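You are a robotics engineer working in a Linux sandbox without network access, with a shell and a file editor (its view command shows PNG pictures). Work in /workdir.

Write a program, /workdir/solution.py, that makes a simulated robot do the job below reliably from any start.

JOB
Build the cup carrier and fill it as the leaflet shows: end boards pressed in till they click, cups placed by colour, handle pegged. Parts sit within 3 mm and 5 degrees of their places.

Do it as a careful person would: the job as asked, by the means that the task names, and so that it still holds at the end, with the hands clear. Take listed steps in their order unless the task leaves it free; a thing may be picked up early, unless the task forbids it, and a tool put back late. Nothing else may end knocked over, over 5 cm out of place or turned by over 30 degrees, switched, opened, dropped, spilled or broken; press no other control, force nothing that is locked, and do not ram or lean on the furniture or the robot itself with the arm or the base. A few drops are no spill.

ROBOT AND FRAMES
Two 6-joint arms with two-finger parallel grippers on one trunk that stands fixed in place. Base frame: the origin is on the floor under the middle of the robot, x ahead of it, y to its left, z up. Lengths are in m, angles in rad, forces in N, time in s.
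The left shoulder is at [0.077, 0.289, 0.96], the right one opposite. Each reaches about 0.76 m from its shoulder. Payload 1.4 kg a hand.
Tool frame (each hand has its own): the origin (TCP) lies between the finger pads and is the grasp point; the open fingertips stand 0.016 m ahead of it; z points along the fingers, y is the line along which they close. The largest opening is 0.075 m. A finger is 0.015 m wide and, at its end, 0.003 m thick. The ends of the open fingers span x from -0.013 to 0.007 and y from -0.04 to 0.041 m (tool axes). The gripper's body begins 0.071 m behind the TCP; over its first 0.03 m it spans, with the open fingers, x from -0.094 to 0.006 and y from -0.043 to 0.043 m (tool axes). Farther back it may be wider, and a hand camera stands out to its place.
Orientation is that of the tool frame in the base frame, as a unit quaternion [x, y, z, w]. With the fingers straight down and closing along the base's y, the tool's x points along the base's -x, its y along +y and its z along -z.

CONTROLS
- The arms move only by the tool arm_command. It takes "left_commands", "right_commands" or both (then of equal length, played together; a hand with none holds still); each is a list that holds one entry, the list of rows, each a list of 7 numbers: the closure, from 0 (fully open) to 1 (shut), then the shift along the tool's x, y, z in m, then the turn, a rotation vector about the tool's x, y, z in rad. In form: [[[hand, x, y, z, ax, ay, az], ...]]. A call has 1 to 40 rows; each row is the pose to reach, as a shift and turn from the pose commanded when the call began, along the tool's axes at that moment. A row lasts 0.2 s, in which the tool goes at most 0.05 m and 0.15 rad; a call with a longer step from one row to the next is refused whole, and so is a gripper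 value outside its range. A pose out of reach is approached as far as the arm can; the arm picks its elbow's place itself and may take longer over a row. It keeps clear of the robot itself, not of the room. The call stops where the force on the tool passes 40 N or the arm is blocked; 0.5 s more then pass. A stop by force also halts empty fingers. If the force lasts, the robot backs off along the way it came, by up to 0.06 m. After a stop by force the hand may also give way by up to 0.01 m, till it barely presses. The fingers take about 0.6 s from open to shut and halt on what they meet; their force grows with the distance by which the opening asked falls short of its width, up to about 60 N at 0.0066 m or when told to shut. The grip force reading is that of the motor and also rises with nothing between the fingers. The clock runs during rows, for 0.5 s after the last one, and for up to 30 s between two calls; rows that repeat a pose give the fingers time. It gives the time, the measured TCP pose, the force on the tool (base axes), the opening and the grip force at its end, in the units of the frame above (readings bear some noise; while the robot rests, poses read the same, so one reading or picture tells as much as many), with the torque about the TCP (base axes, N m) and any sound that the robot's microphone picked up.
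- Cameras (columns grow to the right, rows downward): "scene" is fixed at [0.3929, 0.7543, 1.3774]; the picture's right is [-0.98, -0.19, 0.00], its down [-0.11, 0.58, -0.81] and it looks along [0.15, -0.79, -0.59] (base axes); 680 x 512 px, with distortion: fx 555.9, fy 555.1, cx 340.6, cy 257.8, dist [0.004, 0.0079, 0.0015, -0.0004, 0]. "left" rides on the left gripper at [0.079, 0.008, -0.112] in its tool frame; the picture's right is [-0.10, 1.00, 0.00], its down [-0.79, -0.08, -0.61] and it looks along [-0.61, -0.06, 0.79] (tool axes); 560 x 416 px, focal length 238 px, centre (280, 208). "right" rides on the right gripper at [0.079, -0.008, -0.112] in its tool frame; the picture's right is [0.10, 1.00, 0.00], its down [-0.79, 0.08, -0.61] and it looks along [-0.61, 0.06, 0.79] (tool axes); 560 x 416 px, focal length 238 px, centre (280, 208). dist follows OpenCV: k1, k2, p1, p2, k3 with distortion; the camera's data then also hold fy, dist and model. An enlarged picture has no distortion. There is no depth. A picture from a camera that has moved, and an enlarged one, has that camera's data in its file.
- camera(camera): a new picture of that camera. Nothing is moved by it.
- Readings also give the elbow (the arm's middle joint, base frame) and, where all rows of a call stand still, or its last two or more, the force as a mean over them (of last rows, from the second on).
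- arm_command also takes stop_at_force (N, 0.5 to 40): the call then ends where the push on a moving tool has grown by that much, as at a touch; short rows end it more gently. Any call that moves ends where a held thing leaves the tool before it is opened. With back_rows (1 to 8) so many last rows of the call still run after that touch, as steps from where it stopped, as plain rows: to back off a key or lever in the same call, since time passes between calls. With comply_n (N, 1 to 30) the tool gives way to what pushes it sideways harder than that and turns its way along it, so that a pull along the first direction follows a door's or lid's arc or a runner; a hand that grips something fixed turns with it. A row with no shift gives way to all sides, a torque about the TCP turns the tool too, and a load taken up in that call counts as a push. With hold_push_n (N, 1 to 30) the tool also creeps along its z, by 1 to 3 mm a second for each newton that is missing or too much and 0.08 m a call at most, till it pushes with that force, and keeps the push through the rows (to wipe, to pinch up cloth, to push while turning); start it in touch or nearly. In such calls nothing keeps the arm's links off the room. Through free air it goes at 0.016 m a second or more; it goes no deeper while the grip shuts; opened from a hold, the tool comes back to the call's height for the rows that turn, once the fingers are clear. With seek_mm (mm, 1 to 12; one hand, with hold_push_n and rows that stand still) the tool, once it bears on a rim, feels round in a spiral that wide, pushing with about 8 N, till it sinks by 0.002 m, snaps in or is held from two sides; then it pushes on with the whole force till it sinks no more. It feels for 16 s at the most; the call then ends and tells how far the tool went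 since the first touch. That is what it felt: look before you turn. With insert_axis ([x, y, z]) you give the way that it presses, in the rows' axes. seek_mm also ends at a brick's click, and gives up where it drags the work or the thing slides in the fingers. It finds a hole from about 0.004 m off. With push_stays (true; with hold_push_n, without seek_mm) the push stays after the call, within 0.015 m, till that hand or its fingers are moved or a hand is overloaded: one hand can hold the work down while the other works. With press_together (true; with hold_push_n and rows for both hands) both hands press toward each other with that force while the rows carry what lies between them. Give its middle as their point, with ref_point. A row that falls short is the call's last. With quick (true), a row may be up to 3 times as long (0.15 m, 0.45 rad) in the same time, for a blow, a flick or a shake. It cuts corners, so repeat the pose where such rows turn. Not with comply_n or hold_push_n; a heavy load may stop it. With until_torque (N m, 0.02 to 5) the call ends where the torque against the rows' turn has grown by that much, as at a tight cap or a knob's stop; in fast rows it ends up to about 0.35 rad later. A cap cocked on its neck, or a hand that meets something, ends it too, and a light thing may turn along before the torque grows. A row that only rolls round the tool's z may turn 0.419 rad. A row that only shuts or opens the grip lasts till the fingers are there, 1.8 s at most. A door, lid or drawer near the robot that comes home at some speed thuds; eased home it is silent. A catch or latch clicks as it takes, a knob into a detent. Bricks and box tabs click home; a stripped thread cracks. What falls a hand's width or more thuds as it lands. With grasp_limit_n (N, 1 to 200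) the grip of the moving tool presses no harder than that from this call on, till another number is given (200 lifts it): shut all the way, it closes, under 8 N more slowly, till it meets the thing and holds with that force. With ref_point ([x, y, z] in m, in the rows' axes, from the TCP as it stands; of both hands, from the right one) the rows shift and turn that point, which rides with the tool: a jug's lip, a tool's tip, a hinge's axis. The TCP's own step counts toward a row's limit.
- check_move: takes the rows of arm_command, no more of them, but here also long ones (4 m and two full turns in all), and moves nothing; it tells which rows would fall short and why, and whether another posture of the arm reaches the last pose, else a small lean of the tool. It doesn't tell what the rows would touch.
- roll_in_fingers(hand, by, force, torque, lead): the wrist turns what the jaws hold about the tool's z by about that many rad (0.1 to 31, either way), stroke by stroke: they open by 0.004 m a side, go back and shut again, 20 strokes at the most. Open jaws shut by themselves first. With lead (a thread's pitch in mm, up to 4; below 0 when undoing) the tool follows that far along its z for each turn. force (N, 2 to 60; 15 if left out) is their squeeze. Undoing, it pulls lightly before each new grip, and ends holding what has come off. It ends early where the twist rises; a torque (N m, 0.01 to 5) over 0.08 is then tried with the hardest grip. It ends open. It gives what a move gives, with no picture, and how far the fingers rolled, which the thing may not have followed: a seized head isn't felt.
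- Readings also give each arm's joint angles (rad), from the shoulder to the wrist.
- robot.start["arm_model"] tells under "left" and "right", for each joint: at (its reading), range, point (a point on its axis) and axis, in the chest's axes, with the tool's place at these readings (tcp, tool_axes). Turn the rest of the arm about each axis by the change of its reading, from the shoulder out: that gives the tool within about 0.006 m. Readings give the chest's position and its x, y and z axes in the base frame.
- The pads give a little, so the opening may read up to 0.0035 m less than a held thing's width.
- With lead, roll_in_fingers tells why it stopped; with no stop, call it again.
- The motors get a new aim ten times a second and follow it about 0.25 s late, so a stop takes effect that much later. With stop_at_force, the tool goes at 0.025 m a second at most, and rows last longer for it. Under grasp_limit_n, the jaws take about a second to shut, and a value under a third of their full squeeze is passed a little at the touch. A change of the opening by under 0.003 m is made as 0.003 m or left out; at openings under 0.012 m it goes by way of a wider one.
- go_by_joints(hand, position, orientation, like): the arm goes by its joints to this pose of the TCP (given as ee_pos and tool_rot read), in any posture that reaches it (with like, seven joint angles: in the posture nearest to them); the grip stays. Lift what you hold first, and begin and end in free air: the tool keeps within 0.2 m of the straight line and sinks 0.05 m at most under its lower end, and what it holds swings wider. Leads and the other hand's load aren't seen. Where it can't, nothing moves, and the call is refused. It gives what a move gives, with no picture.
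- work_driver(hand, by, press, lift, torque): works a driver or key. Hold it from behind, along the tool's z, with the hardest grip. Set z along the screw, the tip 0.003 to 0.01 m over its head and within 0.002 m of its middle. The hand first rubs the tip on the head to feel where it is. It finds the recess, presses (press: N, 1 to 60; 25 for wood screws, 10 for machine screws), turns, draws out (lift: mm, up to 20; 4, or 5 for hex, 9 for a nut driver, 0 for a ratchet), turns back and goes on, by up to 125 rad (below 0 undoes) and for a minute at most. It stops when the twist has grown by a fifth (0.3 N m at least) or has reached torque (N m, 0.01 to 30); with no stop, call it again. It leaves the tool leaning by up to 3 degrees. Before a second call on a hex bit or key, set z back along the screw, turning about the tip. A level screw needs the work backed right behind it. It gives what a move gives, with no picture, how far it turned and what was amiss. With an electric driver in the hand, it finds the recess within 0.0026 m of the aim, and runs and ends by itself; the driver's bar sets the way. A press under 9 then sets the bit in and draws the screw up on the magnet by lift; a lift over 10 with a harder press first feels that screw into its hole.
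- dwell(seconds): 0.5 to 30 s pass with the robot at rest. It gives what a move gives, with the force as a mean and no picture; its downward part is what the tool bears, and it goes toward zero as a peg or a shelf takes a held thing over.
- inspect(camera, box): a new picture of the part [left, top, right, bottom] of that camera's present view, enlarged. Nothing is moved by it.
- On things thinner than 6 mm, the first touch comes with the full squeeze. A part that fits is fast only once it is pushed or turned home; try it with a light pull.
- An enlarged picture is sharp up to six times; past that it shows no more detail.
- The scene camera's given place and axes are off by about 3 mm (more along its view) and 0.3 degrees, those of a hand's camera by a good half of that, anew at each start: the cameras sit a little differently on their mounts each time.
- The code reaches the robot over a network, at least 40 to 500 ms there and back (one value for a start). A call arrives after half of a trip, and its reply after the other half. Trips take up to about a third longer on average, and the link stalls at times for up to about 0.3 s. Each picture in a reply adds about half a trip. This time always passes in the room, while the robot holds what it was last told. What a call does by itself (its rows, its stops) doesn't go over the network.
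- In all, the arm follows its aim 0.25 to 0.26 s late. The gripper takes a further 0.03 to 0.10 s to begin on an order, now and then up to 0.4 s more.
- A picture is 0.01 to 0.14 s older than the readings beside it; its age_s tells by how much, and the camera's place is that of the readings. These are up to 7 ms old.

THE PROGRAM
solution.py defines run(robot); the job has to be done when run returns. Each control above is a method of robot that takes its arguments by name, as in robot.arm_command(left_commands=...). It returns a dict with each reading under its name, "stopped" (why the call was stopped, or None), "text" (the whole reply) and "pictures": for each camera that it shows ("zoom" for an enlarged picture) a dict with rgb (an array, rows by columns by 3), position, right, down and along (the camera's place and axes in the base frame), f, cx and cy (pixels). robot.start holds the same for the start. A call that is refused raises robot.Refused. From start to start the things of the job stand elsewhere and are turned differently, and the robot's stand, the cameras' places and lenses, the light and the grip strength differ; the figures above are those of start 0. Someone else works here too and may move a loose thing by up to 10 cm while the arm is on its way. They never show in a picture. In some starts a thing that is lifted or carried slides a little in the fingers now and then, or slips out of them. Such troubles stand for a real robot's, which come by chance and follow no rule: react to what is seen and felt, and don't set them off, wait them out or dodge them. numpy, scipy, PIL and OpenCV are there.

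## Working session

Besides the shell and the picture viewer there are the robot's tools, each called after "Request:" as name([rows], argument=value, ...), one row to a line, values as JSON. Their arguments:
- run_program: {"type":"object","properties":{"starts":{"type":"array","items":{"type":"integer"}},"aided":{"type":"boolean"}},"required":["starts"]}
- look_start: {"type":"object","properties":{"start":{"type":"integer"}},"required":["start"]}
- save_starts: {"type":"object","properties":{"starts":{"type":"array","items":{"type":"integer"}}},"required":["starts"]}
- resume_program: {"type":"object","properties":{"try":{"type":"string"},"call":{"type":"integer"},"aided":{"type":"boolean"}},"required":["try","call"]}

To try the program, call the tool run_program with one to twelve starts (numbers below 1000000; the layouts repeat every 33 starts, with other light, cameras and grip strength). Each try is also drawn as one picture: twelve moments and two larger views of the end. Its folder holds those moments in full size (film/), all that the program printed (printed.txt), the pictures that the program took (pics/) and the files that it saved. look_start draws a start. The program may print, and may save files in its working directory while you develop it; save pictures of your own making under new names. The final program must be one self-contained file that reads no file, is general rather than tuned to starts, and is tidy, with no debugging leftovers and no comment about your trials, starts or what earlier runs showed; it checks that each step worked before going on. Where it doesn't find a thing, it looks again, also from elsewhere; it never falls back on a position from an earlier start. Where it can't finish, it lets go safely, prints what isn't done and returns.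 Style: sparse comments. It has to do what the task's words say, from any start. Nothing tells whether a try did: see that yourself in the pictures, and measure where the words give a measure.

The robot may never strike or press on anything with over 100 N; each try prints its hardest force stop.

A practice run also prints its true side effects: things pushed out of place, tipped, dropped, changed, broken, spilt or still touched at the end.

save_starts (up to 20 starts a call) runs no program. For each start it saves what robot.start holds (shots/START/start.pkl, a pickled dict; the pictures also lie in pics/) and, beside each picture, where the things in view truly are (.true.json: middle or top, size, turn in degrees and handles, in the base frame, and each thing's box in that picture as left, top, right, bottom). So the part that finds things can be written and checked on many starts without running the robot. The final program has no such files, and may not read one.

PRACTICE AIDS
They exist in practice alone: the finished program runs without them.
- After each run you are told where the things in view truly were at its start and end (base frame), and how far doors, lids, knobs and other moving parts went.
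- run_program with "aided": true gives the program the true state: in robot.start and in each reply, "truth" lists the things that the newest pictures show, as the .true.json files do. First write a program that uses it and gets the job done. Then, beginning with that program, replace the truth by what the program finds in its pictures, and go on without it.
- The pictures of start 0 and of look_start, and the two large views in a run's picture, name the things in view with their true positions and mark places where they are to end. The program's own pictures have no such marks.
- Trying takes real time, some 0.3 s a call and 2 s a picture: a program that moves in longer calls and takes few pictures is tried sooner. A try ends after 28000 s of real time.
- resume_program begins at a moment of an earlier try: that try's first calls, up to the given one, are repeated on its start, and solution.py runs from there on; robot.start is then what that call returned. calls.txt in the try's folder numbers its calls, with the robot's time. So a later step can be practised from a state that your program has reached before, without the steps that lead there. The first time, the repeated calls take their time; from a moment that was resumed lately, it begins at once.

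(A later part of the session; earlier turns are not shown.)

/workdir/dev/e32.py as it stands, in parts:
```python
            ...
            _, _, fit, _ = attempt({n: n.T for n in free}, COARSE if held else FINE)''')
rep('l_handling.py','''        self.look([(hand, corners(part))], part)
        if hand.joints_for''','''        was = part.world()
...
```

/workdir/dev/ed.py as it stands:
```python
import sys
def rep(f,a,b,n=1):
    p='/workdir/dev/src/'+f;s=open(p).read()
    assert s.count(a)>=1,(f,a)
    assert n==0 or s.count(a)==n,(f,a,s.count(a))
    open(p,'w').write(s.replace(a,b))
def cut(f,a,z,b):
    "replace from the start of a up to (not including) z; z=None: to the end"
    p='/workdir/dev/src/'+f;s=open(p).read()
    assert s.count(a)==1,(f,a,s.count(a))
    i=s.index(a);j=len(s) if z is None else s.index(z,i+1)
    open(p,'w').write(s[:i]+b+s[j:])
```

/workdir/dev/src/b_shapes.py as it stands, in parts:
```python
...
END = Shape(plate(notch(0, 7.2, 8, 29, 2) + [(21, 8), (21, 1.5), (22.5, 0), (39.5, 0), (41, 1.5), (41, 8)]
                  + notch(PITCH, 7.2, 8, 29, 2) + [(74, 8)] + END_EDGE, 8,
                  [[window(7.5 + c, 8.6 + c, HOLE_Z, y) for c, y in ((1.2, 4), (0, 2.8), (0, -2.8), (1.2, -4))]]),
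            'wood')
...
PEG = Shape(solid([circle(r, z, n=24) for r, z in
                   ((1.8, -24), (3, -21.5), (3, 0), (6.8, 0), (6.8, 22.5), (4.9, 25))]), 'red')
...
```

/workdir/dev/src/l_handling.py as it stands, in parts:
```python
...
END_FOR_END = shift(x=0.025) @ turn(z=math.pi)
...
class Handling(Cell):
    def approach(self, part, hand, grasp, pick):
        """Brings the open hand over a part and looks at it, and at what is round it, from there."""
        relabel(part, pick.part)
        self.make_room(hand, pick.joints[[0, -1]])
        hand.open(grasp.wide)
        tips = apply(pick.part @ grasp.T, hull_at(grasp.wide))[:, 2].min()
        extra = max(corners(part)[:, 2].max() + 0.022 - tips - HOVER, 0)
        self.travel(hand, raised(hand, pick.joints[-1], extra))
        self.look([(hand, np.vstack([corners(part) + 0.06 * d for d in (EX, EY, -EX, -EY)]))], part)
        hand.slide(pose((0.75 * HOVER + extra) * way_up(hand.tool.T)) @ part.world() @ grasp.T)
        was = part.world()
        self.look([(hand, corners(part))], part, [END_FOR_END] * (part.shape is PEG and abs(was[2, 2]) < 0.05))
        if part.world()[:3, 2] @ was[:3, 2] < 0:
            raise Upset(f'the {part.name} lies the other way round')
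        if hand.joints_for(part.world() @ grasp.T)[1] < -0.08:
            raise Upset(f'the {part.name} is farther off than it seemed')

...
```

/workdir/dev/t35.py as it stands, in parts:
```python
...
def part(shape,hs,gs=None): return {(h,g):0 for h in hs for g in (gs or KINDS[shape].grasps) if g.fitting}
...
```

Request:
run_program(starts=[120,129,100,101,102,103,104,105,106,107,108,109], aided=true)

```text
start 120: the program ran to its end; ended at 1975 s after 1161 calls; force stops 0; side effects: none; picture: runs/036_start120/film.png
truly, at the start (base frame, m): carrier base middle [0.55, 0.009, 0.737], turned -15.0 degrees; long slat middle [0.517, 0.276, 0.761], turned 33.0 degrees; long slat middle [0.536, 0.246, 0.761], turned 33.0 degrees; long slat middle [0.556, 0.216, 0.761], turned 33.0 degrees; cross slat middle [0.477, 0.336, 0.757], turned -57.0 degrees; cross slat middle [0.497, 0.306, 0.757], turned -57.0 degrees; tall tea cup middle [0.439, -0.271, 0.766], turned -98.0 degrees; tall tea cup middle [0.518, -0.291, 0.766], turned 10.0 degrees; tall tea cup middle [0.4, -0.381, 0.766], turned -124.0 degrees; tall tea cup middle [0.634, -0.159, 0.766], turned -173.0 degrees; tall tea cup middle [0.496, -0.15, 0.766], turned -118.0 degrees; tall tea cup middle [0.736, -0.278, 0.766], turned 73.0 degrees; handle bar middle [0.736, -0.046, 0.738], turned 100.0 degrees; handle peg middle [0.468, -0.363, 0.737], turned -179.0 degrees; handle peg middle [0.625, -0.398, 0.737], turned 98.0 degrees; end board middle [0.437, 0.396, 0.805], turned -57.0 degrees
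truly, at the end (base frame, m): carrier base middle [0.593, -0.086, 0.737], turned -26.0 degrees; long slat middle [0.62, -0.03, 0.761], turned -26.0 degrees; long slat middle [0.565, -0.142, 0.761], turned -26.0 degrees; long slat middle [0.593, -0.086, 0.761], turned -26.0 degrees; cross slat middle [0.62, -0.1, 0.765], turned 154.0 degrees; cross slat middle [0.564, -0.073, 0.765], turned -26.0 degrees; tall tea cup middle [0.523, -0.088, 0.78], turned -138.0 degrees; tall tea cup middle [0.662, -0.086, 0.78], turned -28.0 degrees; tall tea cup middle [0.58, -0.114, 0.78], turned -104.0 degrees; tall tea cup middle [0.606, -0.058, 0.78], turned -137.0 degrees; tall tea cup middle [0.635, -0.142, 0.78], turned 171.0 degrees; tall tea cup middle [0.55, -0.03, 0.78], turned 79.0 degrees; handle bar middle [0.592, -0.086, 0.857], turned 154.0 degrees; handle peg middle [0.625, -0.398, 0.737], turned 98.0 degrees; end board middle [0.676, -0.127, 0.806], turned -26.0 degrees; end board middle [0.509, -0.046, 0.806], turned -26.0 degrees
the handle bar is not where it was
the cross slat slipped out of the left hand
the handle bar does not go in
the handle bar does not go in
EXC TypeError("can't multiply sequence by non-int of type 'numpy.bool'")

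start 129: the program ran to its end; ended at 1359 s after 703 calls; force stops 0; side effects: none; picture: runs/036_start129/film.png
truly, at the start (base frame, m): carrier base middle [0.486, 0.013, 0.737], turned -13.0 degrees; long slat middle [0.491, 0.253, 0.761], turned -32.0 degrees; long slat middle [0.472, 0.222, 0.761], turned -32.0 degrees; long slat middle [0.453, 0.192, 0.761], turned -32.0 degrees; cross slat middle [0.53, 0.314, 0.757], turned -122.0 degrees; cross slat middle [0.511, 0.283, 0.757], turned -122.0 degrees; tall tea cup middle [0.359, -0.141, 0.766], turned 34.0 degrees; tall tea cup middle [0.485, -0.298, 0.766], turned 173.0 degrees; tall tea cup middle [0.393, -0.229, 0.766], turned 116.0 degrees; tall tea cup middle [0.593, -0.171, 0.766], turned -91.0 degrees; tall tea cup middle [0.484, -0.165, 0.766], turned 8.0 degrees; tall tea cup middle [0.57, -0.292, 0.766], turned 11.0 degrees; handle bar middle [0.691, -0.319, 0.738], turned -74.0 degrees; handle peg middle [0.527, -0.377, 0.737], turned 114.0 degrees; handle peg middle [0.567, -0.384, 0.737], turned 104.0 degrees; end board middle [0.568, 0.375, 0.805], turned -122.0 degrees
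truly, at the end (base frame, m): carrier base middle [0.446, 0.009, 0.737], turned -72.0 degrees; long slat middle [0.446, 0.009, 0.761], turned -72.0 degrees; long slat middle [0.387, -0.011, 0.761], turned -72.0 degrees; long slat middle [0.505, 0.028, 0.761], turned -72.0 degrees; cross slat middle [0.455, -0.02, 0.765], turned -72.0 degrees; cross slat middle [0.436, 0.038, 0.765], turned -72.0 degrees; tall tea cup middle [0.495, -0.039, 0.78], turned 80.0 degrees; tall tea cup middle [0.397, 0.058, 0.78], turned -110.0 degrees; tall tea cup middle [0.417, 0.0, 0.78], turned -167.0 degrees; tall tea cup middle [0.477, 0.02, 0.78], turned -43.0 degrees; tall tea cup middle [0.437, -0.059, 0.78], turned 145.0 degrees; tall tea cup middle [0.457, 0.077, 0.78], turned -4.0 degrees; handle bar middle [0.446, 0.009, 0.857], turned -72.0 degrees; handle peg middle [0.527, -0.377, 0.737], turned 114.0 degrees; handle peg middle [0.567, -0.384, 0.737], turned 104.0 degrees; end board middle [0.475, -0.079, 0.806], turned 108.0 degrees
EXC TypeError("can't multiply sequence by non-int of type 'numpy.bool'")

start 100: the program ran to its end; ended at 1375 s after 813 calls; force stops 0; side effects: none; picture: runs/036_start100/film.png
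truly, at the start (base frame, m): carrier base middle [0.449, -0.005, 0.737], turned 9.0 degrees; long slat middle [0.536, 0.221, 0.761], turned -21.0 degrees; long slat middle [0.523, 0.188, 0.761], turned -21.0 degrees; long slat middle [0.51, 0.154, 0.761], turned -21.0 degrees; cross slat middle [0.562, 0.289, 0.757], turned -111.0 degrees; cross slat middle [0.549, 0.255, 0.757], turned -111.0 degrees; tall tea cup middle [0.388, -0.175, 0.766], turned 101.0 degrees; tall tea cup middle [0.407, -0.3, 0.766], turned -160.0 degrees; tall tea cup middle [0.363, -0.426, 0.766], turned 133.0 degrees; tall tea cup middle [0.469, -0.153, 0.766], turned -124.0 degrees; tall tea cup middle [0.581, -0.162, 0.766], turned -103.0 degrees; tall tea cup middle [0.524, -0.273, 0.766], turned -42.0 degrees; handle bar middle [0.631, -0.345, 0.738], turned -85.0 degrees; handle peg middle [0.405, -0.5, 0.737], turned 46.0 degrees; handle peg middle [0.457, -0.372, 0.737], turned 55.0 degrees; end board middle [0.588, 0.356, 0.805], turned -111.0 degrees
truly, at the end (base frame, m): carrier base middle [0.531, -0.098, 0.737], turned -36.0 degrees; long slat middle [0.495, -0.148, 0.761], turned -36.0 degrees; cross slat middle [0.556, -0.117, 0.765], turned 144.0 degrees; cross slat middle [0.506, -0.08, 0.765], turned -36.0 degrees; tall tea cup middle [0.464, -0.087, 0.78], turned 163.0 degrees; tall tea cup middle [0.513, -0.123, 0.78], turned 126.0 degrees; handle peg middle [0.405, -0.5, 0.737], turned 46.0 degrees; handle peg middle [0.457, -0.372, 0.737], turned 55.0 degrees; end board middle [0.607, -0.153, 0.806], turned 144.0 degrees; end board middle [0.456, -0.043, 0.806], turned -36.0 degrees; peg block middle [0.48, -0.435, 0.745], turned -90.0 degrees; slat block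 middle [0.549, 0.254, 0.744], turned -111.0 degrees; leaflet middle [0.855, -0.085, 0.863], turned -83.0 degrees
the handle bar does not go in
EXC TypeError("can't multiply sequence by non-int of type 'numpy.bool'")

start 101: the program ran to its end; ended at 1358 s after 692 calls; force stops 0; side effects: none; picture: runs/036_start101/film.png
truly, at the start (base frame, m): carrier base middle [0.465, 0.016, 0.737], turned -1.0 degrees; long slat middle [0.45, 0.268, 0.761], turned -32.0 degrees; long slat middle [0.431, 0.238, 0.761], turned -32.0 degrees; long slat middle [0.412, 0.208, 0.761], turned -32.0 degrees; cross slat middle [0.489, 0.329, 0.757], turned -122.0 degrees; cross slat middle [0.47, 0.299, 0.757], turned -122.0 degrees; tall tea cup middle [0.376, -0.133, 0.766], turned 67.0 degrees; tall tea cup middle [0.44, -0.297, 0.766], turned -127.0 degrees; tall tea cup middle [0.304, -0.221, 0.766], turned -29.0 degrees; tall tea cup middle [0.615, -0.135, 0.766], turned 18.0 degrees; tall tea cup middle [0.485, -0.156, 0.766], turned -154.0 degrees; tall tea cup middle [0.524, -0.274, 0.766], turned -10.0 degrees; handle bar middle [0.711, -0.251, 0.738], turned -178.0 degrees; handle peg middle [0.391, -0.443, 0.737], turned -105.0 degrees; handle peg middle [0.543, -0.381, 0.737], turned 47.0 degrees; end board middle [0.528, 0.39, 0.805], turned -122.0 degrees
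truly, at the end (base frame, m): carrier base middle [0.533, 0.104, 0.737], turned 43.0 degrees; long slat middle [0.533, 0.104, 0.761], turned 43.0 degrees; long slat middle [0.575, 0.058, 0.761], turned 43.0 degrees; long slat middle [0.491, 0.149, 0.761], turned 43.0 degrees; cross slat middle [0.556, 0.125, 0.765], turned 43.0 degrees; cross slat middle [0.51, 0.083, 0.765], turned 43.0 degrees; tall tea cup middle [0.558, 0.169, 0.78], turned 126.0 degrees; tall tea cup middle [0.509, 0.038, 0.78], turned -98.0 degrees; tall tea cup middle [0.554, 0.082, 0.78], turned 0.0 degrees; tall tea cup middle [0.511, 0.126, 0.78], turned 93.0 degrees; tall tea cup middle [0.467, 0.085, 0.78], turned -155.0 degrees; tall tea cup middle [0.599, 0.124, 0.78], turned 63.0 degrees; handle bar middle [0.533, 0.103, 0.857], turned -137.0 degrees; handle peg middle [0.391, -0.443, 0.737], turned -105.0 degrees; end board middle [0.465, 0.04, 0.806], turned -137.0 degrees; end board middle [0.601, 0.168, 0.806], turned -137.0 degrees
EXC TypeError("can't multiply sequence by non-int of type 'numpy.bool'")

start 102: the program ran to its end; ended at 1393 s after 784 calls; force stops 0; side effects: none; picture: runs/036_start102/film.png
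truly, at the start (base frame, m): carrier base middle [0.516, -0.051, 0.737], turned 10.0 degrees; long slat middle [0.558, 0.167, 0.761], turned 6.0 degrees; long slat middle [0.562, 0.131, 0.761], turned 6.0 degrees; long slat middle [0.566, 0.095, 0.761], turned 6.0 degrees; cross slat middle [0.55, 0.238, 0.757], turned -84.0 degrees; cross slat middle [0.554, 0.202, 0.757], turned -84.0 degrees; tall tea cup middle [0.385, -0.239, 0.766], turned 88.0 degrees; tall tea cup middle [0.484, -0.401, 0.766], turned -164.0 degrees; tall tea cup middle [0.396, -0.409, 0.766], turned -87.0 degrees; tall tea cup middle [0.599, -0.354, 0.766], turned 173.0 degrees; tall tea cup middle [0.395, -0.327, 0.766], turned -160.0 degrees; tall tea cup middle [0.601, -0.498, 0.766], turned 121.0 degrees; handle bar middle [0.697, -0.208, 0.738], turned 98.0 degrees; handle peg middle [0.355, -0.539, 0.761], turned -121.0 degrees; handle peg middle [0.501, -0.474, 0.737], turned 151.0 degrees; end board middle [0.542, 0.31, 0.805], turned -84.0 degrees
truly, at the end (base frame, m): carrier base middle [0.406, -0.009, 0.737], turned -96.0 degrees; long slat middle [0.468, -0.016, 0.761], turned -96.0 degrees; long slat middle [0.344, -0.003, 0.761], turned -96.0 degrees; long slat middle [0.406, -0.009, 0.761], turned -96.0 degrees; cross slat middle [0.402, -0.04, 0.765], turned -96.0 degrees; cross slat middle [0.409, 0.021, 0.765], turned -96.0 degrees; tall tea cup middle [0.382, 0.057, 0.78], turned -95.0 degrees; tall tea cup middle [0.376, -0.004, 0.78], turned -7.0 degrees; tall tea cup middle [0.369, -0.067, 0.78], turned 13.0 degrees; tall tea cup middle [0.444, 0.049, 0.78], turned -110.0 degrees; handle bar middle [0.406, -0.01, 0.857], turned -96.0 degrees; handle peg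 middle [0.355, -0.539, 0.761], turned -121.0 degrees; handle peg middle [0.501, -0.474, 0.737], turned 151.0 degrees; end board middle [0.416, 0.083, 0.806], turned -97.0 degrees; end board middle [0.396, -0.102, 0.806], turned -96.0 degrees; peg block middle [0.391, -0.513, 0.745], turned -91.0 degrees
the long slat slid in the fingers
EXC TypeError("can't multiply sequence by non-int of type 'numpy.bool'")

start 103: the program ran to its end; ended at 1273 s after 749 calls; force stops 0; side effects: none; picture: runs/036_start103/film.png
truly, at the start (base frame, m): carrier base middle [0.519, -0.022, 0.737], turned -100.0 degrees; long slat middle [0.571, 0.231, 0.761], turned -8.0 degrees; long slat middle [0.566, 0.195, 0.761], turned -8.0 degrees; long slat middle [0.561, 0.16, 0.761], turned -8.0 degrees; cross slat middle [0.581, 0.302, 0.757], turned -98.0 degrees; cross slat middle [0.576, 0.267, 0.757], turned -98.0 degrees; tall tea cup middle [0.377, -0.341, 0.766], turned 107.0 degrees; tall tea cup middle [0.386, -0.225, 0.766], turned 175.0 degrees; tall tea cup middle [0.353, -0.435, 0.766], turned -164.0 degrees; tall tea cup middle [0.561, -0.216, 0.766], turned 10.0 degrees; tall tea cup middle [0.481, -0.212, 0.766], turned 6.0 degrees; tall tea cup middle [0.536, -0.32, 0.766], turned 159.0 degrees; handle bar middle [0.693, -0.349, 0.738], turned -90.0 degrees; handle peg middle [0.44, -0.509, 0.737], turned -133.0 degrees; handle peg middle [0.487, -0.434, 0.761], turned -3.0 degrees; end board middle [0.59, 0.374, 0.805], turned -98.0 degrees
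truly, at the end (base frame, m): carrier base middle [0.414, 0.012, 0.737], turned -100.0 degrees; long slat middle [0.353, 0.023, 0.761], turned -100.0 degrees; long slat middle [0.414, 0.012, 0.761], turned -100.0 degrees; long slat middle [0.475, 0.002, 0.761], turned -100.0 degrees; cross slat middle [0.408, -0.018, 0.765], turned -99.0 degrees; cross slat middle [0.419, 0.043, 0.765], turned -100.0 degrees; tall tea cup middle [0.393, 0.079, 0.78], turned -170.0 degrees; tall tea cup middle [0.435, -0.054, 0.78], turned -121.0 degrees; tall tea cup middle [0.384, 0.019, 0.78], turned -69.0 degrees; tall tea cup middle [0.446, 0.008, 0.78], turned 45.0 degrees; tall tea cup middle [0.373, -0.042, 0.78], turned 114.0 degrees; tall tea cup middle [0.455, 0.068, 0.78], turned -94.0 degrees; handle bar middle [0.413, 0.013, 0.857], turned -100.0 degrees; handle peg middle [0.44, -0.509, 0.737], turned -133.0 degrees; handle peg middle [0.487, -0.434, 0.761], turned -3.0 degrees; end board middle [0.398, -0.079, 0.806], turned -100.0 degrees
the end board slid in the fingers
EXC TypeError("can't multiply sequence by non-int of type 'numpy.bool'")

start 104: the program ran to its end; ended at 1340 s after 743 calls; force stops 0; side effects: none; picture: runs/036_start104/film.png
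truly, at the start (base frame, m): carrier base middle [0.543, 0.094, 0.737], turned 87.0 degrees; long slat middle [0.483, 0.329, 0.761], turned 12.0 degrees; long slat middle [0.49, 0.294, 0.761], turned 12.0 degrees; long slat middle [0.498, 0.259, 0.761], turned 12.0 degrees; cross slat middle [0.467, 0.399, 0.757], turned -78.0 degrees; cross slat middle [0.475, 0.364, 0.757], turned -78.0 degrees; tall tea cup middle [0.368, -0.149, 0.766], turned -37.0 degrees; tall tea cup middle [0.448, -0.218, 0.766], turned -3.0 degrees; tall tea cup middle [0.402, -0.329, 0.766], turned 159.0 degrees; tall tea cup middle [0.588, -0.135, 0.766], turned 55.0 degrees; tall tea cup middle [0.504, -0.097, 0.766], turned -128.0 degrees; tall tea cup middle [0.566, -0.231, 0.766], turned 34.0 degrees; handle bar middle [0.478, -0.43, 0.738], turned -177.0 degrees; handle peg middle [0.478, -0.31, 0.761], turned -2.0 degrees; handle peg middle [0.602, -0.355, 0.737], turned 26.0 degrees; end board middle [0.451, 0.47, 0.805], turned -78.0 degrees
truly, at the end (base frame, m): carrier base middle [0.41, 0.064, 0.737], turned 88.0 degrees; long slat middle [0.349, 0.066, 0.761], turned -92.0 degrees; long slat middle [0.411, 0.064, 0.761], turned -92.0 degrees; long slat middle [0.473, 0.061, 0.761], turned -92.0 degrees; cross slat middle [0.409, 0.033, 0.765], turned -93.0 degrees; cross slat middle [0.412, 0.095, 0.765], turned -93.0 degrees; tall tea cup middle [0.382, 0.127, 0.78], turned 3.0 degrees; tall tea cup middle [0.439, 0.0, 0.78], turned 54.0 degrees; tall tea cup middle [0.38, 0.067, 0.78], turned -130.0 degrees; tall tea cup middle [0.444, 0.063, 0.78], turned 78.0 degrees; tall tea cup middle [0.443, 0.124, 0.78], turned -58.0 degrees; tall tea cup middle [0.377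, 0.005, 0.78], turned 133.0 degrees; handle bar middle [0.41, 0.063, 0.857], turned -92.0 degrees; handle peg middle [0.478, -0.31, 0.761], turned -2.0 degrees; handle peg middle [0.602, -0.355, 0.737], turned 26.0 degrees; end board middle [0.407, -0.029, 0.806], turned -92.0 degrees
EXC TypeError("can't multiply sequence by non-int of type 'numpy.bool'")

start 105: the program ran to its end; ended at 1194 s after 658 calls; force stops 0; side effects: none; picture: runs/036_start105/film.png
truly, at the start (base frame, m): carrier base middle [0.466, 0.046, 0.737], turned -32.0 degrees; long slat middle [0.397, 0.288, 0.761], turned 9.0 degrees; long slat middle [0.403, 0.253, 0.761], turned 9.0 degrees; long slat middle [0.408, 0.217, 0.761], turned 9.0 degrees; cross slat middle [0.387, 0.359, 0.757], turned -81.0 degrees; cross slat middle [0.392, 0.324, 0.757], turned -81.0 degrees; tall tea cup middle [0.319, -0.123, 0.766], turned -9.0 degrees; tall tea cup middle [0.433, -0.28, 0.766], turned -20.0 degrees; tall tea cup middle [0.346, -0.211, 0.766], turned -30.0 degrees; tall tea cup middle [0.549, -0.213, 0.766], turned -5.0 degrees; tall tea cup middle [0.434, -0.202, 0.766], turned 88.0 degrees; tall tea cup middle [0.56, -0.39, 0.766], turned -103.0 degrees; handle bar middle [0.617, -0.304, 0.738], turned -90.0 degrees; handle peg middle [0.313, -0.337, 0.737], turned 168.0 degrees; handle peg middle [0.487, -0.45, 0.737], turned -55.0 degrees; end board middle [0.376, 0.431, 0.805], turned -81.0 degrees
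truly, at the end (base frame, m): carrier base middle [0.384, 0.048, 0.737], turned -76.0 degrees; long slat middle [0.384, 0.048, 0.761], turned -76.0 degrees; long slat middle [0.323, 0.033, 0.761], turned -76.0 degrees; long slat middle [0.444, 0.063, 0.761], turned -76.0 degrees; cross slat middle [0.391, 0.018, 0.765], turned -76.0 degrees; cross slat middle [0.376, 0.078, 0.765], turned -76.0 degrees; tall tea cup middle [0.338, 0.1, 0.78], turned -42.0 degrees; tall tea cup middle [0.428, -0.003, 0.78], turned 49.0 degrees; tall tea cup middle [0.354, 0.042, 0.78], turned 38.0 degrees; tall tea cup middle [0.414, 0.056, 0.78], turned 36.0 degrees; tall tea cup middle [0.369, -0.018, 0.78], turned 132.0 degrees; tall tea cup middle [0.399, 0.115, 0.78], turned 24.0 degrees; handle bar middle [0.384, 0.047, 0.857], turned -76.0 degrees; handle peg middle [0.313, -0.337, 0.737], turned 168.0 degrees; handle peg middle [0.487, -0.45, 0.737], turned -55.0 degrees; end board middle [0.362, 0.139, 0.806], turned -76.0 degrees
the white cup slipped out of the right hand
EXC TypeError("can't multiply sequence by non-int of type 'numpy.bool'")

start 106: the program ran to its end; ended at 589 s after 293 calls; force stops 0; side effects: none; picture: runs/036_start106/film.png
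truly, at the start (base frame, m): carrier base middle [0.473, -0.019, 0.737], turned 97.0 degrees; long slat middle [0.453, 0.28, 0.761], turned 18.0 degrees; long slat middle [0.464, 0.245, 0.761], turned 18.0 degrees; long slat middle [0.475, 0.211, 0.761], turned 18.0 degrees; cross slat middle [0.431, 0.348, 0.757], turned -72.0 degrees; cross slat middle [0.442, 0.314, 0.757], turned -72.0 degrees; tall tea cup middle [0.333, -0.156, 0.766], turned 19.0 degrees; tall tea cup middle [0.376, -0.232, 0.766], turned 14.0 degrees; tall tea cup middle [0.284, -0.269, 0.766], turned -158.0 degrees; tall tea cup middle [0.537, -0.205, 0.766], turned 12.0 degrees; tall tea cup middle [0.468, -0.21, 0.766], turned -1.0 degrees; tall tea cup middle [0.512, -0.295, 0.766], turned 30.0 degrees; handle bar middle [0.71, -0.327, 0.738], turned -15.0 degrees; handle peg middle [0.392, -0.33, 0.737], turned 163.0 degrees; handle peg middle [0.44, -0.422, 0.761], turned 4.0 degrees; end board middle [0.408, 0.417, 0.805], turned -72.0 degrees
truly, at the end (base frame, m): carrier base middle [0.372, 0.007, 0.737], turned 97.0 degrees; long slat middle [0.31, -0.001, 0.761], turned -83.0 degrees; long slat middle [0.433, 0.014, 0.761], turned -83.0 degrees; long slat middle [0.372, 0.007, 0.761], turned -83.0 degrees; cross slat middle [0.375, -0.024, 0.765], turned -83.0 degrees; cross slat middle [0.368, 0.038, 0.765], turned -83.0 degrees; tall tea cup middle [0.333, -0.156, 0.766], turned 19.0 degrees; tall tea cup middle [0.376, -0.232, 0.766], turned 14.0 degrees; tall tea cup middle [0.284, -0.269, 0.766], turned -158.0 degrees; tall tea cup middle [0.537, -0.205, 0.766], turned 12.0 degrees; tall tea cup middle [0.468, -0.21, 0.766], turned -1.0 degrees; tall tea cup middle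 [0.512, -0.295, 0.766], turned 30.0 degrees; handle bar middle [0.71, -0.327, 0.738], turned -15.0 degrees; handle peg middle [0.392, -0.33, 0.737], turned 163.0 degrees; handle peg middle [0.44, -0.422, 0.761], turned 4.0 degrees; end board middle [0.405, 0.121, 0.876], turned -127.0 degrees
the base is not where it was
the base is not where it was
giving up: the base was not found
not put in: end board, end board, green cup, green cup, blue cup, blue cup, white cup, white cup, handle bar, peg, peg

start 107: the program ran to its end; ended at 1336 s after 686 calls; force stops 0; side effects: none; picture: runs/036_start107/film.png
truly, at the start (base frame, m): carrier base middle [0.472, 0.02, 0.737], turned -163.0 degrees; long slat middle [0.475, 0.246, 0.761], turned -13.0 degrees; long slat middle [0.467, 0.211, 0.761], turned -13.0 degrees; long slat middle [0.459, 0.176, 0.761], turned -13.0 degrees; cross slat middle [0.49, 0.316, 0.757], turned -103.0 degrees; cross slat middle [0.482, 0.281, 0.757], turned -103.0 degrees; tall tea cup middle [0.314, -0.148, 0.766], turned 70.0 degrees; tall tea cup middle [0.365, -0.255, 0.766], turned -71.0 degrees; tall tea cup middle [0.285, -0.269, 0.766], turned -104.0 degrees; tall tea cup middle [0.554, -0.191, 0.766], turned -88.0 degrees; tall tea cup middle [0.481, -0.21, 0.766], turned 10.0 degrees; tall tea cup middle [0.532, -0.365, 0.766], turned 175.0 degrees; handle bar middle [0.602, -0.292, 0.738], turned -90.0 degrees; handle peg middle [0.306, -0.326, 0.737], turned -102.0 degrees; handle peg middle [0.383, -0.412, 0.761], turned 10.0 degrees; end board middle [0.506, 0.386, 0.805], turned -103.0 degrees
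truly, at the end (base frame, m): carrier base middle [0.389, 0.012, 0.737], turned 107.0 degrees; long slat middle [0.389, 0.012, 0.761], turned -73.0 degrees; long slat middle [0.329, -0.007, 0.761], turned -73.0 degrees; long slat middle [0.448, 0.03, 0.761], turned -73.0 degrees; cross slat middle [0.397, -0.018, 0.765], turned -73.0 degrees; cross slat middle [0.379, 0.042, 0.765], turned -73.0 degrees; tall tea cup middle [0.341, 0.062, 0.78], turned 85.0 degrees; tall tea cup middle [0.436, -0.038, 0.78], turned 20.0 degrees; tall tea cup middle [0.419, 0.022, 0.78], turned -102.0 degrees; tall tea cup middle [0.359, 0.004, 0.78], turned -11.0 degrees; tall tea cup middle [0.377, -0.056, 0.78], turned 133.0 degrees; tall tea cup middle [0.401, 0.08, 0.78], turned -169.0 degrees; handle bar middle [0.389, 0.011, 0.857], turned 107.0 degrees; handle peg middle [0.306, -0.326, 0.737], turned -102.0 degrees; handle peg middle [0.383, -0.412, 0.761], turned 10.0 degrees; end board middle [0.361, 0.101, 0.806], turned 107.0 degrees
EXC TypeError("can't multiply sequence by non-int of type 'numpy.bool'")

start 108: the program ran to its end; ended at 1392 s after 773 calls; force stops 0; side effects: none; picture: runs/036_start108/film.png
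truly, at the start (base frame, m): carrier base middle [0.416, 0.021, 0.737], turned -11.0 degrees; long slat middle [0.483, 0.302, 0.761], turned 32.0 degrees; long slat middle [0.502, 0.271, 0.761], turned 32.0 degrees; long slat middle [0.521, 0.241, 0.761], turned 32.0 degrees; cross slat middle [0.445, 0.363, 0.757], turned -58.0 degrees; cross slat middle [0.464, 0.332, 0.757], turned -58.0 degrees; tall tea cup middle [0.258, -0.141, 0.766], turned -138.0 degrees; tall tea cup middle [0.358, -0.274, 0.766], turned 27.0 degrees; tall tea cup middle [0.261, -0.338, 0.766], turned 94.0 degrees; tall tea cup middle [0.458, -0.193, 0.766], turned 123.0 degrees; tall tea cup middle [0.352, -0.145, 0.766], turned -12.0 degrees; tall tea cup middle [0.518, -0.305, 0.766], turned -41.0 degrees; handle bar middle [0.388, -0.459, 0.738], turned 2.0 degrees; handle peg middle [0.439, -0.323, 0.737], turned -71.0 degrees; handle peg middle [0.492, -0.419, 0.737], turned -125.0 degrees; end board middle [0.407, 0.424, 0.805], turned -58.0 degrees
truly, at the end (base frame, m): carrier base middle [0.376, 0.038, 0.737], turned -85.0 degrees; long slat middle [0.438, 0.043, 0.761], turned -85.0 degrees; long slat middle [0.314, 0.032, 0.761], turned -85.0 degrees; long slat middle [0.376, 0.037, 0.761], turned -85.0 degrees; cross slat middle [0.378, 0.007, 0.765], turned -85.0 degrees; cross slat middle [0.373, 0.068, 0.765], turned -85.0 degrees; tall tea cup middle [0.339, 0.097, 0.78], turned -162.0 degrees; tall tea cup middle [0.412, -0.021, 0.78], turned 91.0 degrees; tall tea cup middle [0.407, 0.041, 0.78], turned -156.0 degrees; tall tea cup middle [0.346, 0.035, 0.78], turned -170.0 degrees; tall tea cup middle [0.4, 0.102, 0.78], turned 64.0 degrees; tall tea cup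 middle [0.35, -0.026, 0.78], turned -6.0 degrees; handle bar middle [0.375, 0.038, 0.857], turned 95.0 degrees; handle peg middle [0.439, -0.323, 0.737], turned -71.0 degrees; handle peg middle [0.492, -0.419, 0.737], turned -125.0 degrees; end board middle [0.384, -0.055, 0.806], turned -85.0 degrees
the long slat slipped out of the left hand
EXC TypeError("can't multiply sequence by non-int of type 'numpy.bool'")

start 109: the program ran to its end; ended at 1111 s after 674 calls; force stops 0; side effects: none; picture: runs/036_start109/film.png
truly, at the start (base frame, m): carrier base middle [0.466, -0.018, 0.737], turned -79.0 degrees; long slat middle [0.491, 0.27, 0.761], turned -19.0 degrees; long slat middle [0.479, 0.236, 0.761], turned -19.0 degrees; long slat middle [0.467, 0.202, 0.761], turned -19.0 degrees; cross slat middle [0.515, 0.338, 0.757], turned -109.0 degrees; cross slat middle [0.503, 0.304, 0.757], turned -109.0 degrees; tall tea cup middle [0.366, -0.201, 0.766], turned 55.0 degrees; tall tea cup middle [0.465, -0.317, 0.766], turned 10.0 degrees; tall tea cup middle [0.33, -0.318, 0.766], turned 26.0 degrees; tall tea cup middle [0.526, -0.221, 0.766], turned 5.0 degrees; tall tea cup middle [0.455, -0.229, 0.766], turned -2.0 degrees; tall tea cup middle [0.636, -0.21, 0.766], turned 14.0 degrees; handle bar middle [0.577, -0.289, 0.738], turned 90.0 degrees; handle peg middle [0.508, -0.453, 0.737], turned 143.0 degrees; handle peg middle [0.307, -0.429, 0.737], turned 112.0 degrees; end board middle [0.539, 0.406, 0.805], turned -109.0 degrees
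truly, at the end (base frame, m): carrier base middle [0.4, 0.02, 0.737], turned -109.0 degrees; long slat middle [0.459, 0.0, 0.761], turned -109.0 degrees; long slat middle [0.4, 0.02, 0.761], turned -109.0 degrees; long slat middle [0.341, 0.04, 0.761], turned -109.0 degrees; cross slat middle [0.39, -0.01, 0.765], turned -109.0 degrees; cross slat middle [0.41, 0.049, 0.765], turned -109.0 degrees; tall tea cup middle [0.41, -0.048, 0.78], turned 80.0 degrees; tall tea cup middle [0.391, 0.089, 0.78], turned 35.0 degrees; tall tea cup middle [0.372, 0.03, 0.78], turned 82.0 degrees; tall tea cup middle [0.43, 0.01, 0.78], turned 16.0 degrees; tall tea cup middle [0.349, -0.029, 0.78], turned 80.0 degrees; tall tea cup middle [0.45, 0.068, 0.78], turned 103.0 degrees; handle bar middle [0.4, 0.02, 0.857], turned -109.0 degrees; handle peg middle [0.508, -0.453, 0.737], turned 143.0 degrees; handle peg middle [0.307, -0.429, 0.737], turned 112.0 degrees; end board middle [0.43, 0.108, 0.806], turned 71.0 degrees
EXC TypeError("can't multiply sequence by non-int of type 'numpy.bool'")
```

```bash
cd /workdir/dev; cat > e34.py <<'E'
from ed import *
rep('l_handling.py','''[END_FOR_END] * (part.shape is PEG and abs(was[2, 2]) < 0.05))''','''[END_FOR_END] if part.shape is PEG and abs(was[2, 2]) < 0.05 else ())''')
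E
python e34.py; grep -n "\] \* (" src/*.py | cut -c1-170
tail -75 ../runs/036_start106/log.txt | cut -c1-220
```

```text
src/c_vision.py:238:        grad = np.c_[self.normal, -(self.normal * P[:, :2]).sum(1) / P[:, 2]] * (self.view.f / P[:, 2:]) @ eye[:3, :3].T
src/j_grasps.py:147:            for q, X in [(q, hull) for q in best.joints] + [(best.joints[0], shut)] * (grasp.fitting > fitting):
src/l_handling.py:365:        return self.seat.seat[0, :3] * -0.11 * self.seat.seat[0, 3] * (depth > 0.055)
203 359s travel right [0, 1, 0]
204 366s travel left [2, 2, 1]
207 373s watch 2.0 2114 [-0.0974  0.3197 -0.1588]
207 373s travel right [0, 1, 0]
210 380s look [1.6, 2.8] [0.82, 0.84] 12 [ 0.7  1.2  0.7 -0.7 -0.   0.1] [ 2.4  0.9 -0.8  0.1 -0.2  0.1] [1.25, 1.25, 1.25] 0.85 [0.84, 0.86]
210 380s      seen [-1.3 -2.1 85.9  0.7 -0.2 -0.2] [ 0.1 -0.9 -0.6] [-0.4 -1.2  0.2 -0.  -0.4  0.2]
213 384s look [1.7, 3.5] [0.82, 0.84] 6 [-0.  -0.3 -0.4  0.2  0.  -0. ] [ 0.  -0.1  0.3 -0.  -0.  -0. ] [1.27, 1.27, 1.27] 0.87 [0.85, 0.88]
213 384s      seen [-1.5 -3.6 50.3 -0.2  0.  -0.2] [1.  0.2 0.2] [-0.5 -1.3  0.4 -0.1 -0.3  0.1]
214 387s      again [-1.6 -0.6 45.9 -0.1  0.1 -0.1] [ 0.2 -0.6 -0.6]
215 388s      again [-1.9  0.1 46.4 -0.   0.2  0.2] [ 0.5  0.  -0.8]
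216 389s      in [-0.6 -2.7 40.7 -0.5 -0.1  0. ] [0.1 0.5 0.3]
217 392s      shaken [-3.   2.2 30.   0.4  0.5  0.4] [ 1.4 -1.2 -0.2]
220 394s look [1.9, 3.9] [0.82, 0.85] 8 [-0.5  0.3 -0.   0.  -0.   0. ] [ 0.2 -0.3 -0.5 -0.  -0.1 -0.1] [1.26, 1.26, 1.26] 0.86 [0.83, 0.87]
220 394s      seen [-1.   0.1 27.1  0.1  0.1  0.1] [ 0.  -0.1  0.1] [-0.6 -1.3  0.4 -0.1 -0.4  0.1]
221 396s      in [ 0.2 -2.4 20.  -0.6 -0.3 -0.1] [-0.5 -0.6  0.7]
222 399s      shaken [-1.1  1.6  9.2  0.2  0.1  0. ] [-0.2  1.2 -1.8]
223 401s      down [ 0.2 -0.4  1.1 -0.1 -0.1  0. ] [-0.5  0.2  0.6]
224 403s      pressed [-0.7 -0.5 -0.3 -0.2 -0.  -0.1] [-0.3  1.1  6.6]
227 405s look [2.1, 3.9] [0.81, 0.82] 6 [ 0.  -0.2  0.1  0.  -0.   0. ] [-0.3  0.2  0.5 -0.   0.1 -0.1] [1.23, 1.23, 1.23] 0.84 [0.86, 0.83]
227 405s      seen [ 0.6 -0.7  0.8 -0.2 -0.3 -0.1] [-0.8  0.9 -0.3] [-0.5 -1.4  0.5 -0.  -0.5  0.1]
232 410s look [2.1, 3.9] [0.82, 0.83] 6 [-1.1 -0.4 -1.2  0.2 -0.  -0. ] [-0.1  0.4  0.3 -0.  -0.   0. ] [1.25, 1.25, 1.25] 0.86 [0.87, 0.85]
232 410s      seen [ 0.5 -0.5  0.1  0.3 -0.2 -0. ] [ 0.1 -0.3 -0.5] [0. 0. 0. 0. 0. 0.]
232 410s SITS cross slat 0.0008869813359122292
232 410s checkpoint
232 410s PLAN end board left True 2.3 [ -3.2   0.  112.    0.  180.    0. ] 0.009641055259877655 0.03 [0.5461 0.6116 1.5586 1.0108 1.6353 0.6098]
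233 414s travel left [0, 2, 1]
236 421s look [1.4] [0.79] 19 [-0.9  2.7  0.2 -0.8  0.3 -0. ] [0.8, 1.08, 1.15] 0.72 [0.72]
238 423s look [1.8] [0.81] 11 [-0.3 -0.1 -1.  -0.2 -0.  -0. ] [1.16, 1.17, 1.17] 0.73 [0.73]
240 427s at [-1.1 -1.3 -0.5 -0.  -0.1  0. ]
241 429s shut 0.0074 [-1.1 -0.8 -0.7 -0.1 -0.2 -0.3]
242 432s travel left [5, 2, 1]
245 442s watch 1.7 2253 [-0.033   0.2747 -0.116 ]
245 442s travel right [0, 1, 0]
248 446s look [1.4, 1.6] [0.51, 0.3] 10 [ 1.4 -0.9  0.4  0.2 -0.1 -0. ] [-0.9 -1.8 -0.9  0.1 -0.4 -0.1] [0.77, 0.77, 0.75, 0.78] 0.76 [0.86, 0.66]
248 446s UPSET the base is not where it was
248 446s checkpoint
249 446s again base 1 0.0 [ 0.3791 -0.0123  0.737 ]
249 446s travel right [0, 1, 0]
251 452s again base 2 0.05 [ 0.3819 -0.0063  0.737 ]
251 452s travel left [1, 2, 2]
254 463s travel right [0, 1, 0]
256 468s again base 3 0.1 [ 0.3817 -0.0047  0.737 ]
256 468s travel right [0, 1, 0]
258 475s again base 4 0.09 [ 0.3818 -0.0034  0.737 ]
258 475s travel right [0, 1, 0]
260 482s again base 5 0.09 [ 0.3818 -0.0034  0.737 ]
260 482s travel right [0, 1, 0]
262 487s again base 6 0.53 [0.3354 0.5117 0.737 ]
262 487s PLAN end board left True 0.6 [ -3.2   0.  112.    0.  180.    0. ] None 0.03 [-0.4072  0.151   2.2326  0.8121  1.6425 -1.1215]
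262 487s travel left [0, 2, 1]
264 496s watch 2.2 2122 [-0.0871  0.3252 -0.1535]
264 496s travel right [0, 1, 0]
267 504s look [1.4, 1.9] [0.22, 0.39] 11 [ 1.1  0.1  3.4  0.1  0.1 -0.2] [ 3.1  0.1 -0.2 -0.   0.6  0.3] [0.72, 0.72, 0.72, 0.72] 0.86 [0.85, 0.86]
267 504s UPSET the base is not where it was
267 504s checkpoint
267 504s travel right [0, 1, 0]
269 514s again base 1 0.0 [0.3354 0.5117 0.737 ]
269 514s travel right [0, 1, 0]
271 520s again base 2 0.49 [0.335  0.5126 0.737 ]
271 520s travel right [0, 1, 0]
273 527s again base 3 0.11 [0.3378 0.5119 0.737 ]
273 527s travel right [0, 1, 0]
275 532s again base 4 0.28 [0.3338 0.5139 0.737 ]
275 532s travel right [0, 1, 0]
277 540s again base 5 0.28 [0.3338 0.5139 0.737 ]
277 540s travel right [0, 1, 0]
279 547s again base 6 0.28 [0.3338 0.5139 0.737 ]
279 547s travel right [0, 1, 0]
281 552s again base 7 0.28 [0.3338 0.5139 0.737 ]
281 552s travel right [0, 1, 0]
283 558s again base 8 0.28 [0.3338 0.5139 0.737 ]
283 558s travel right [0, 1, 0]
284 564s travel left [1, 2, 1]
291 582s travel left [1, 2, 0]
293 588s end 932 101
```

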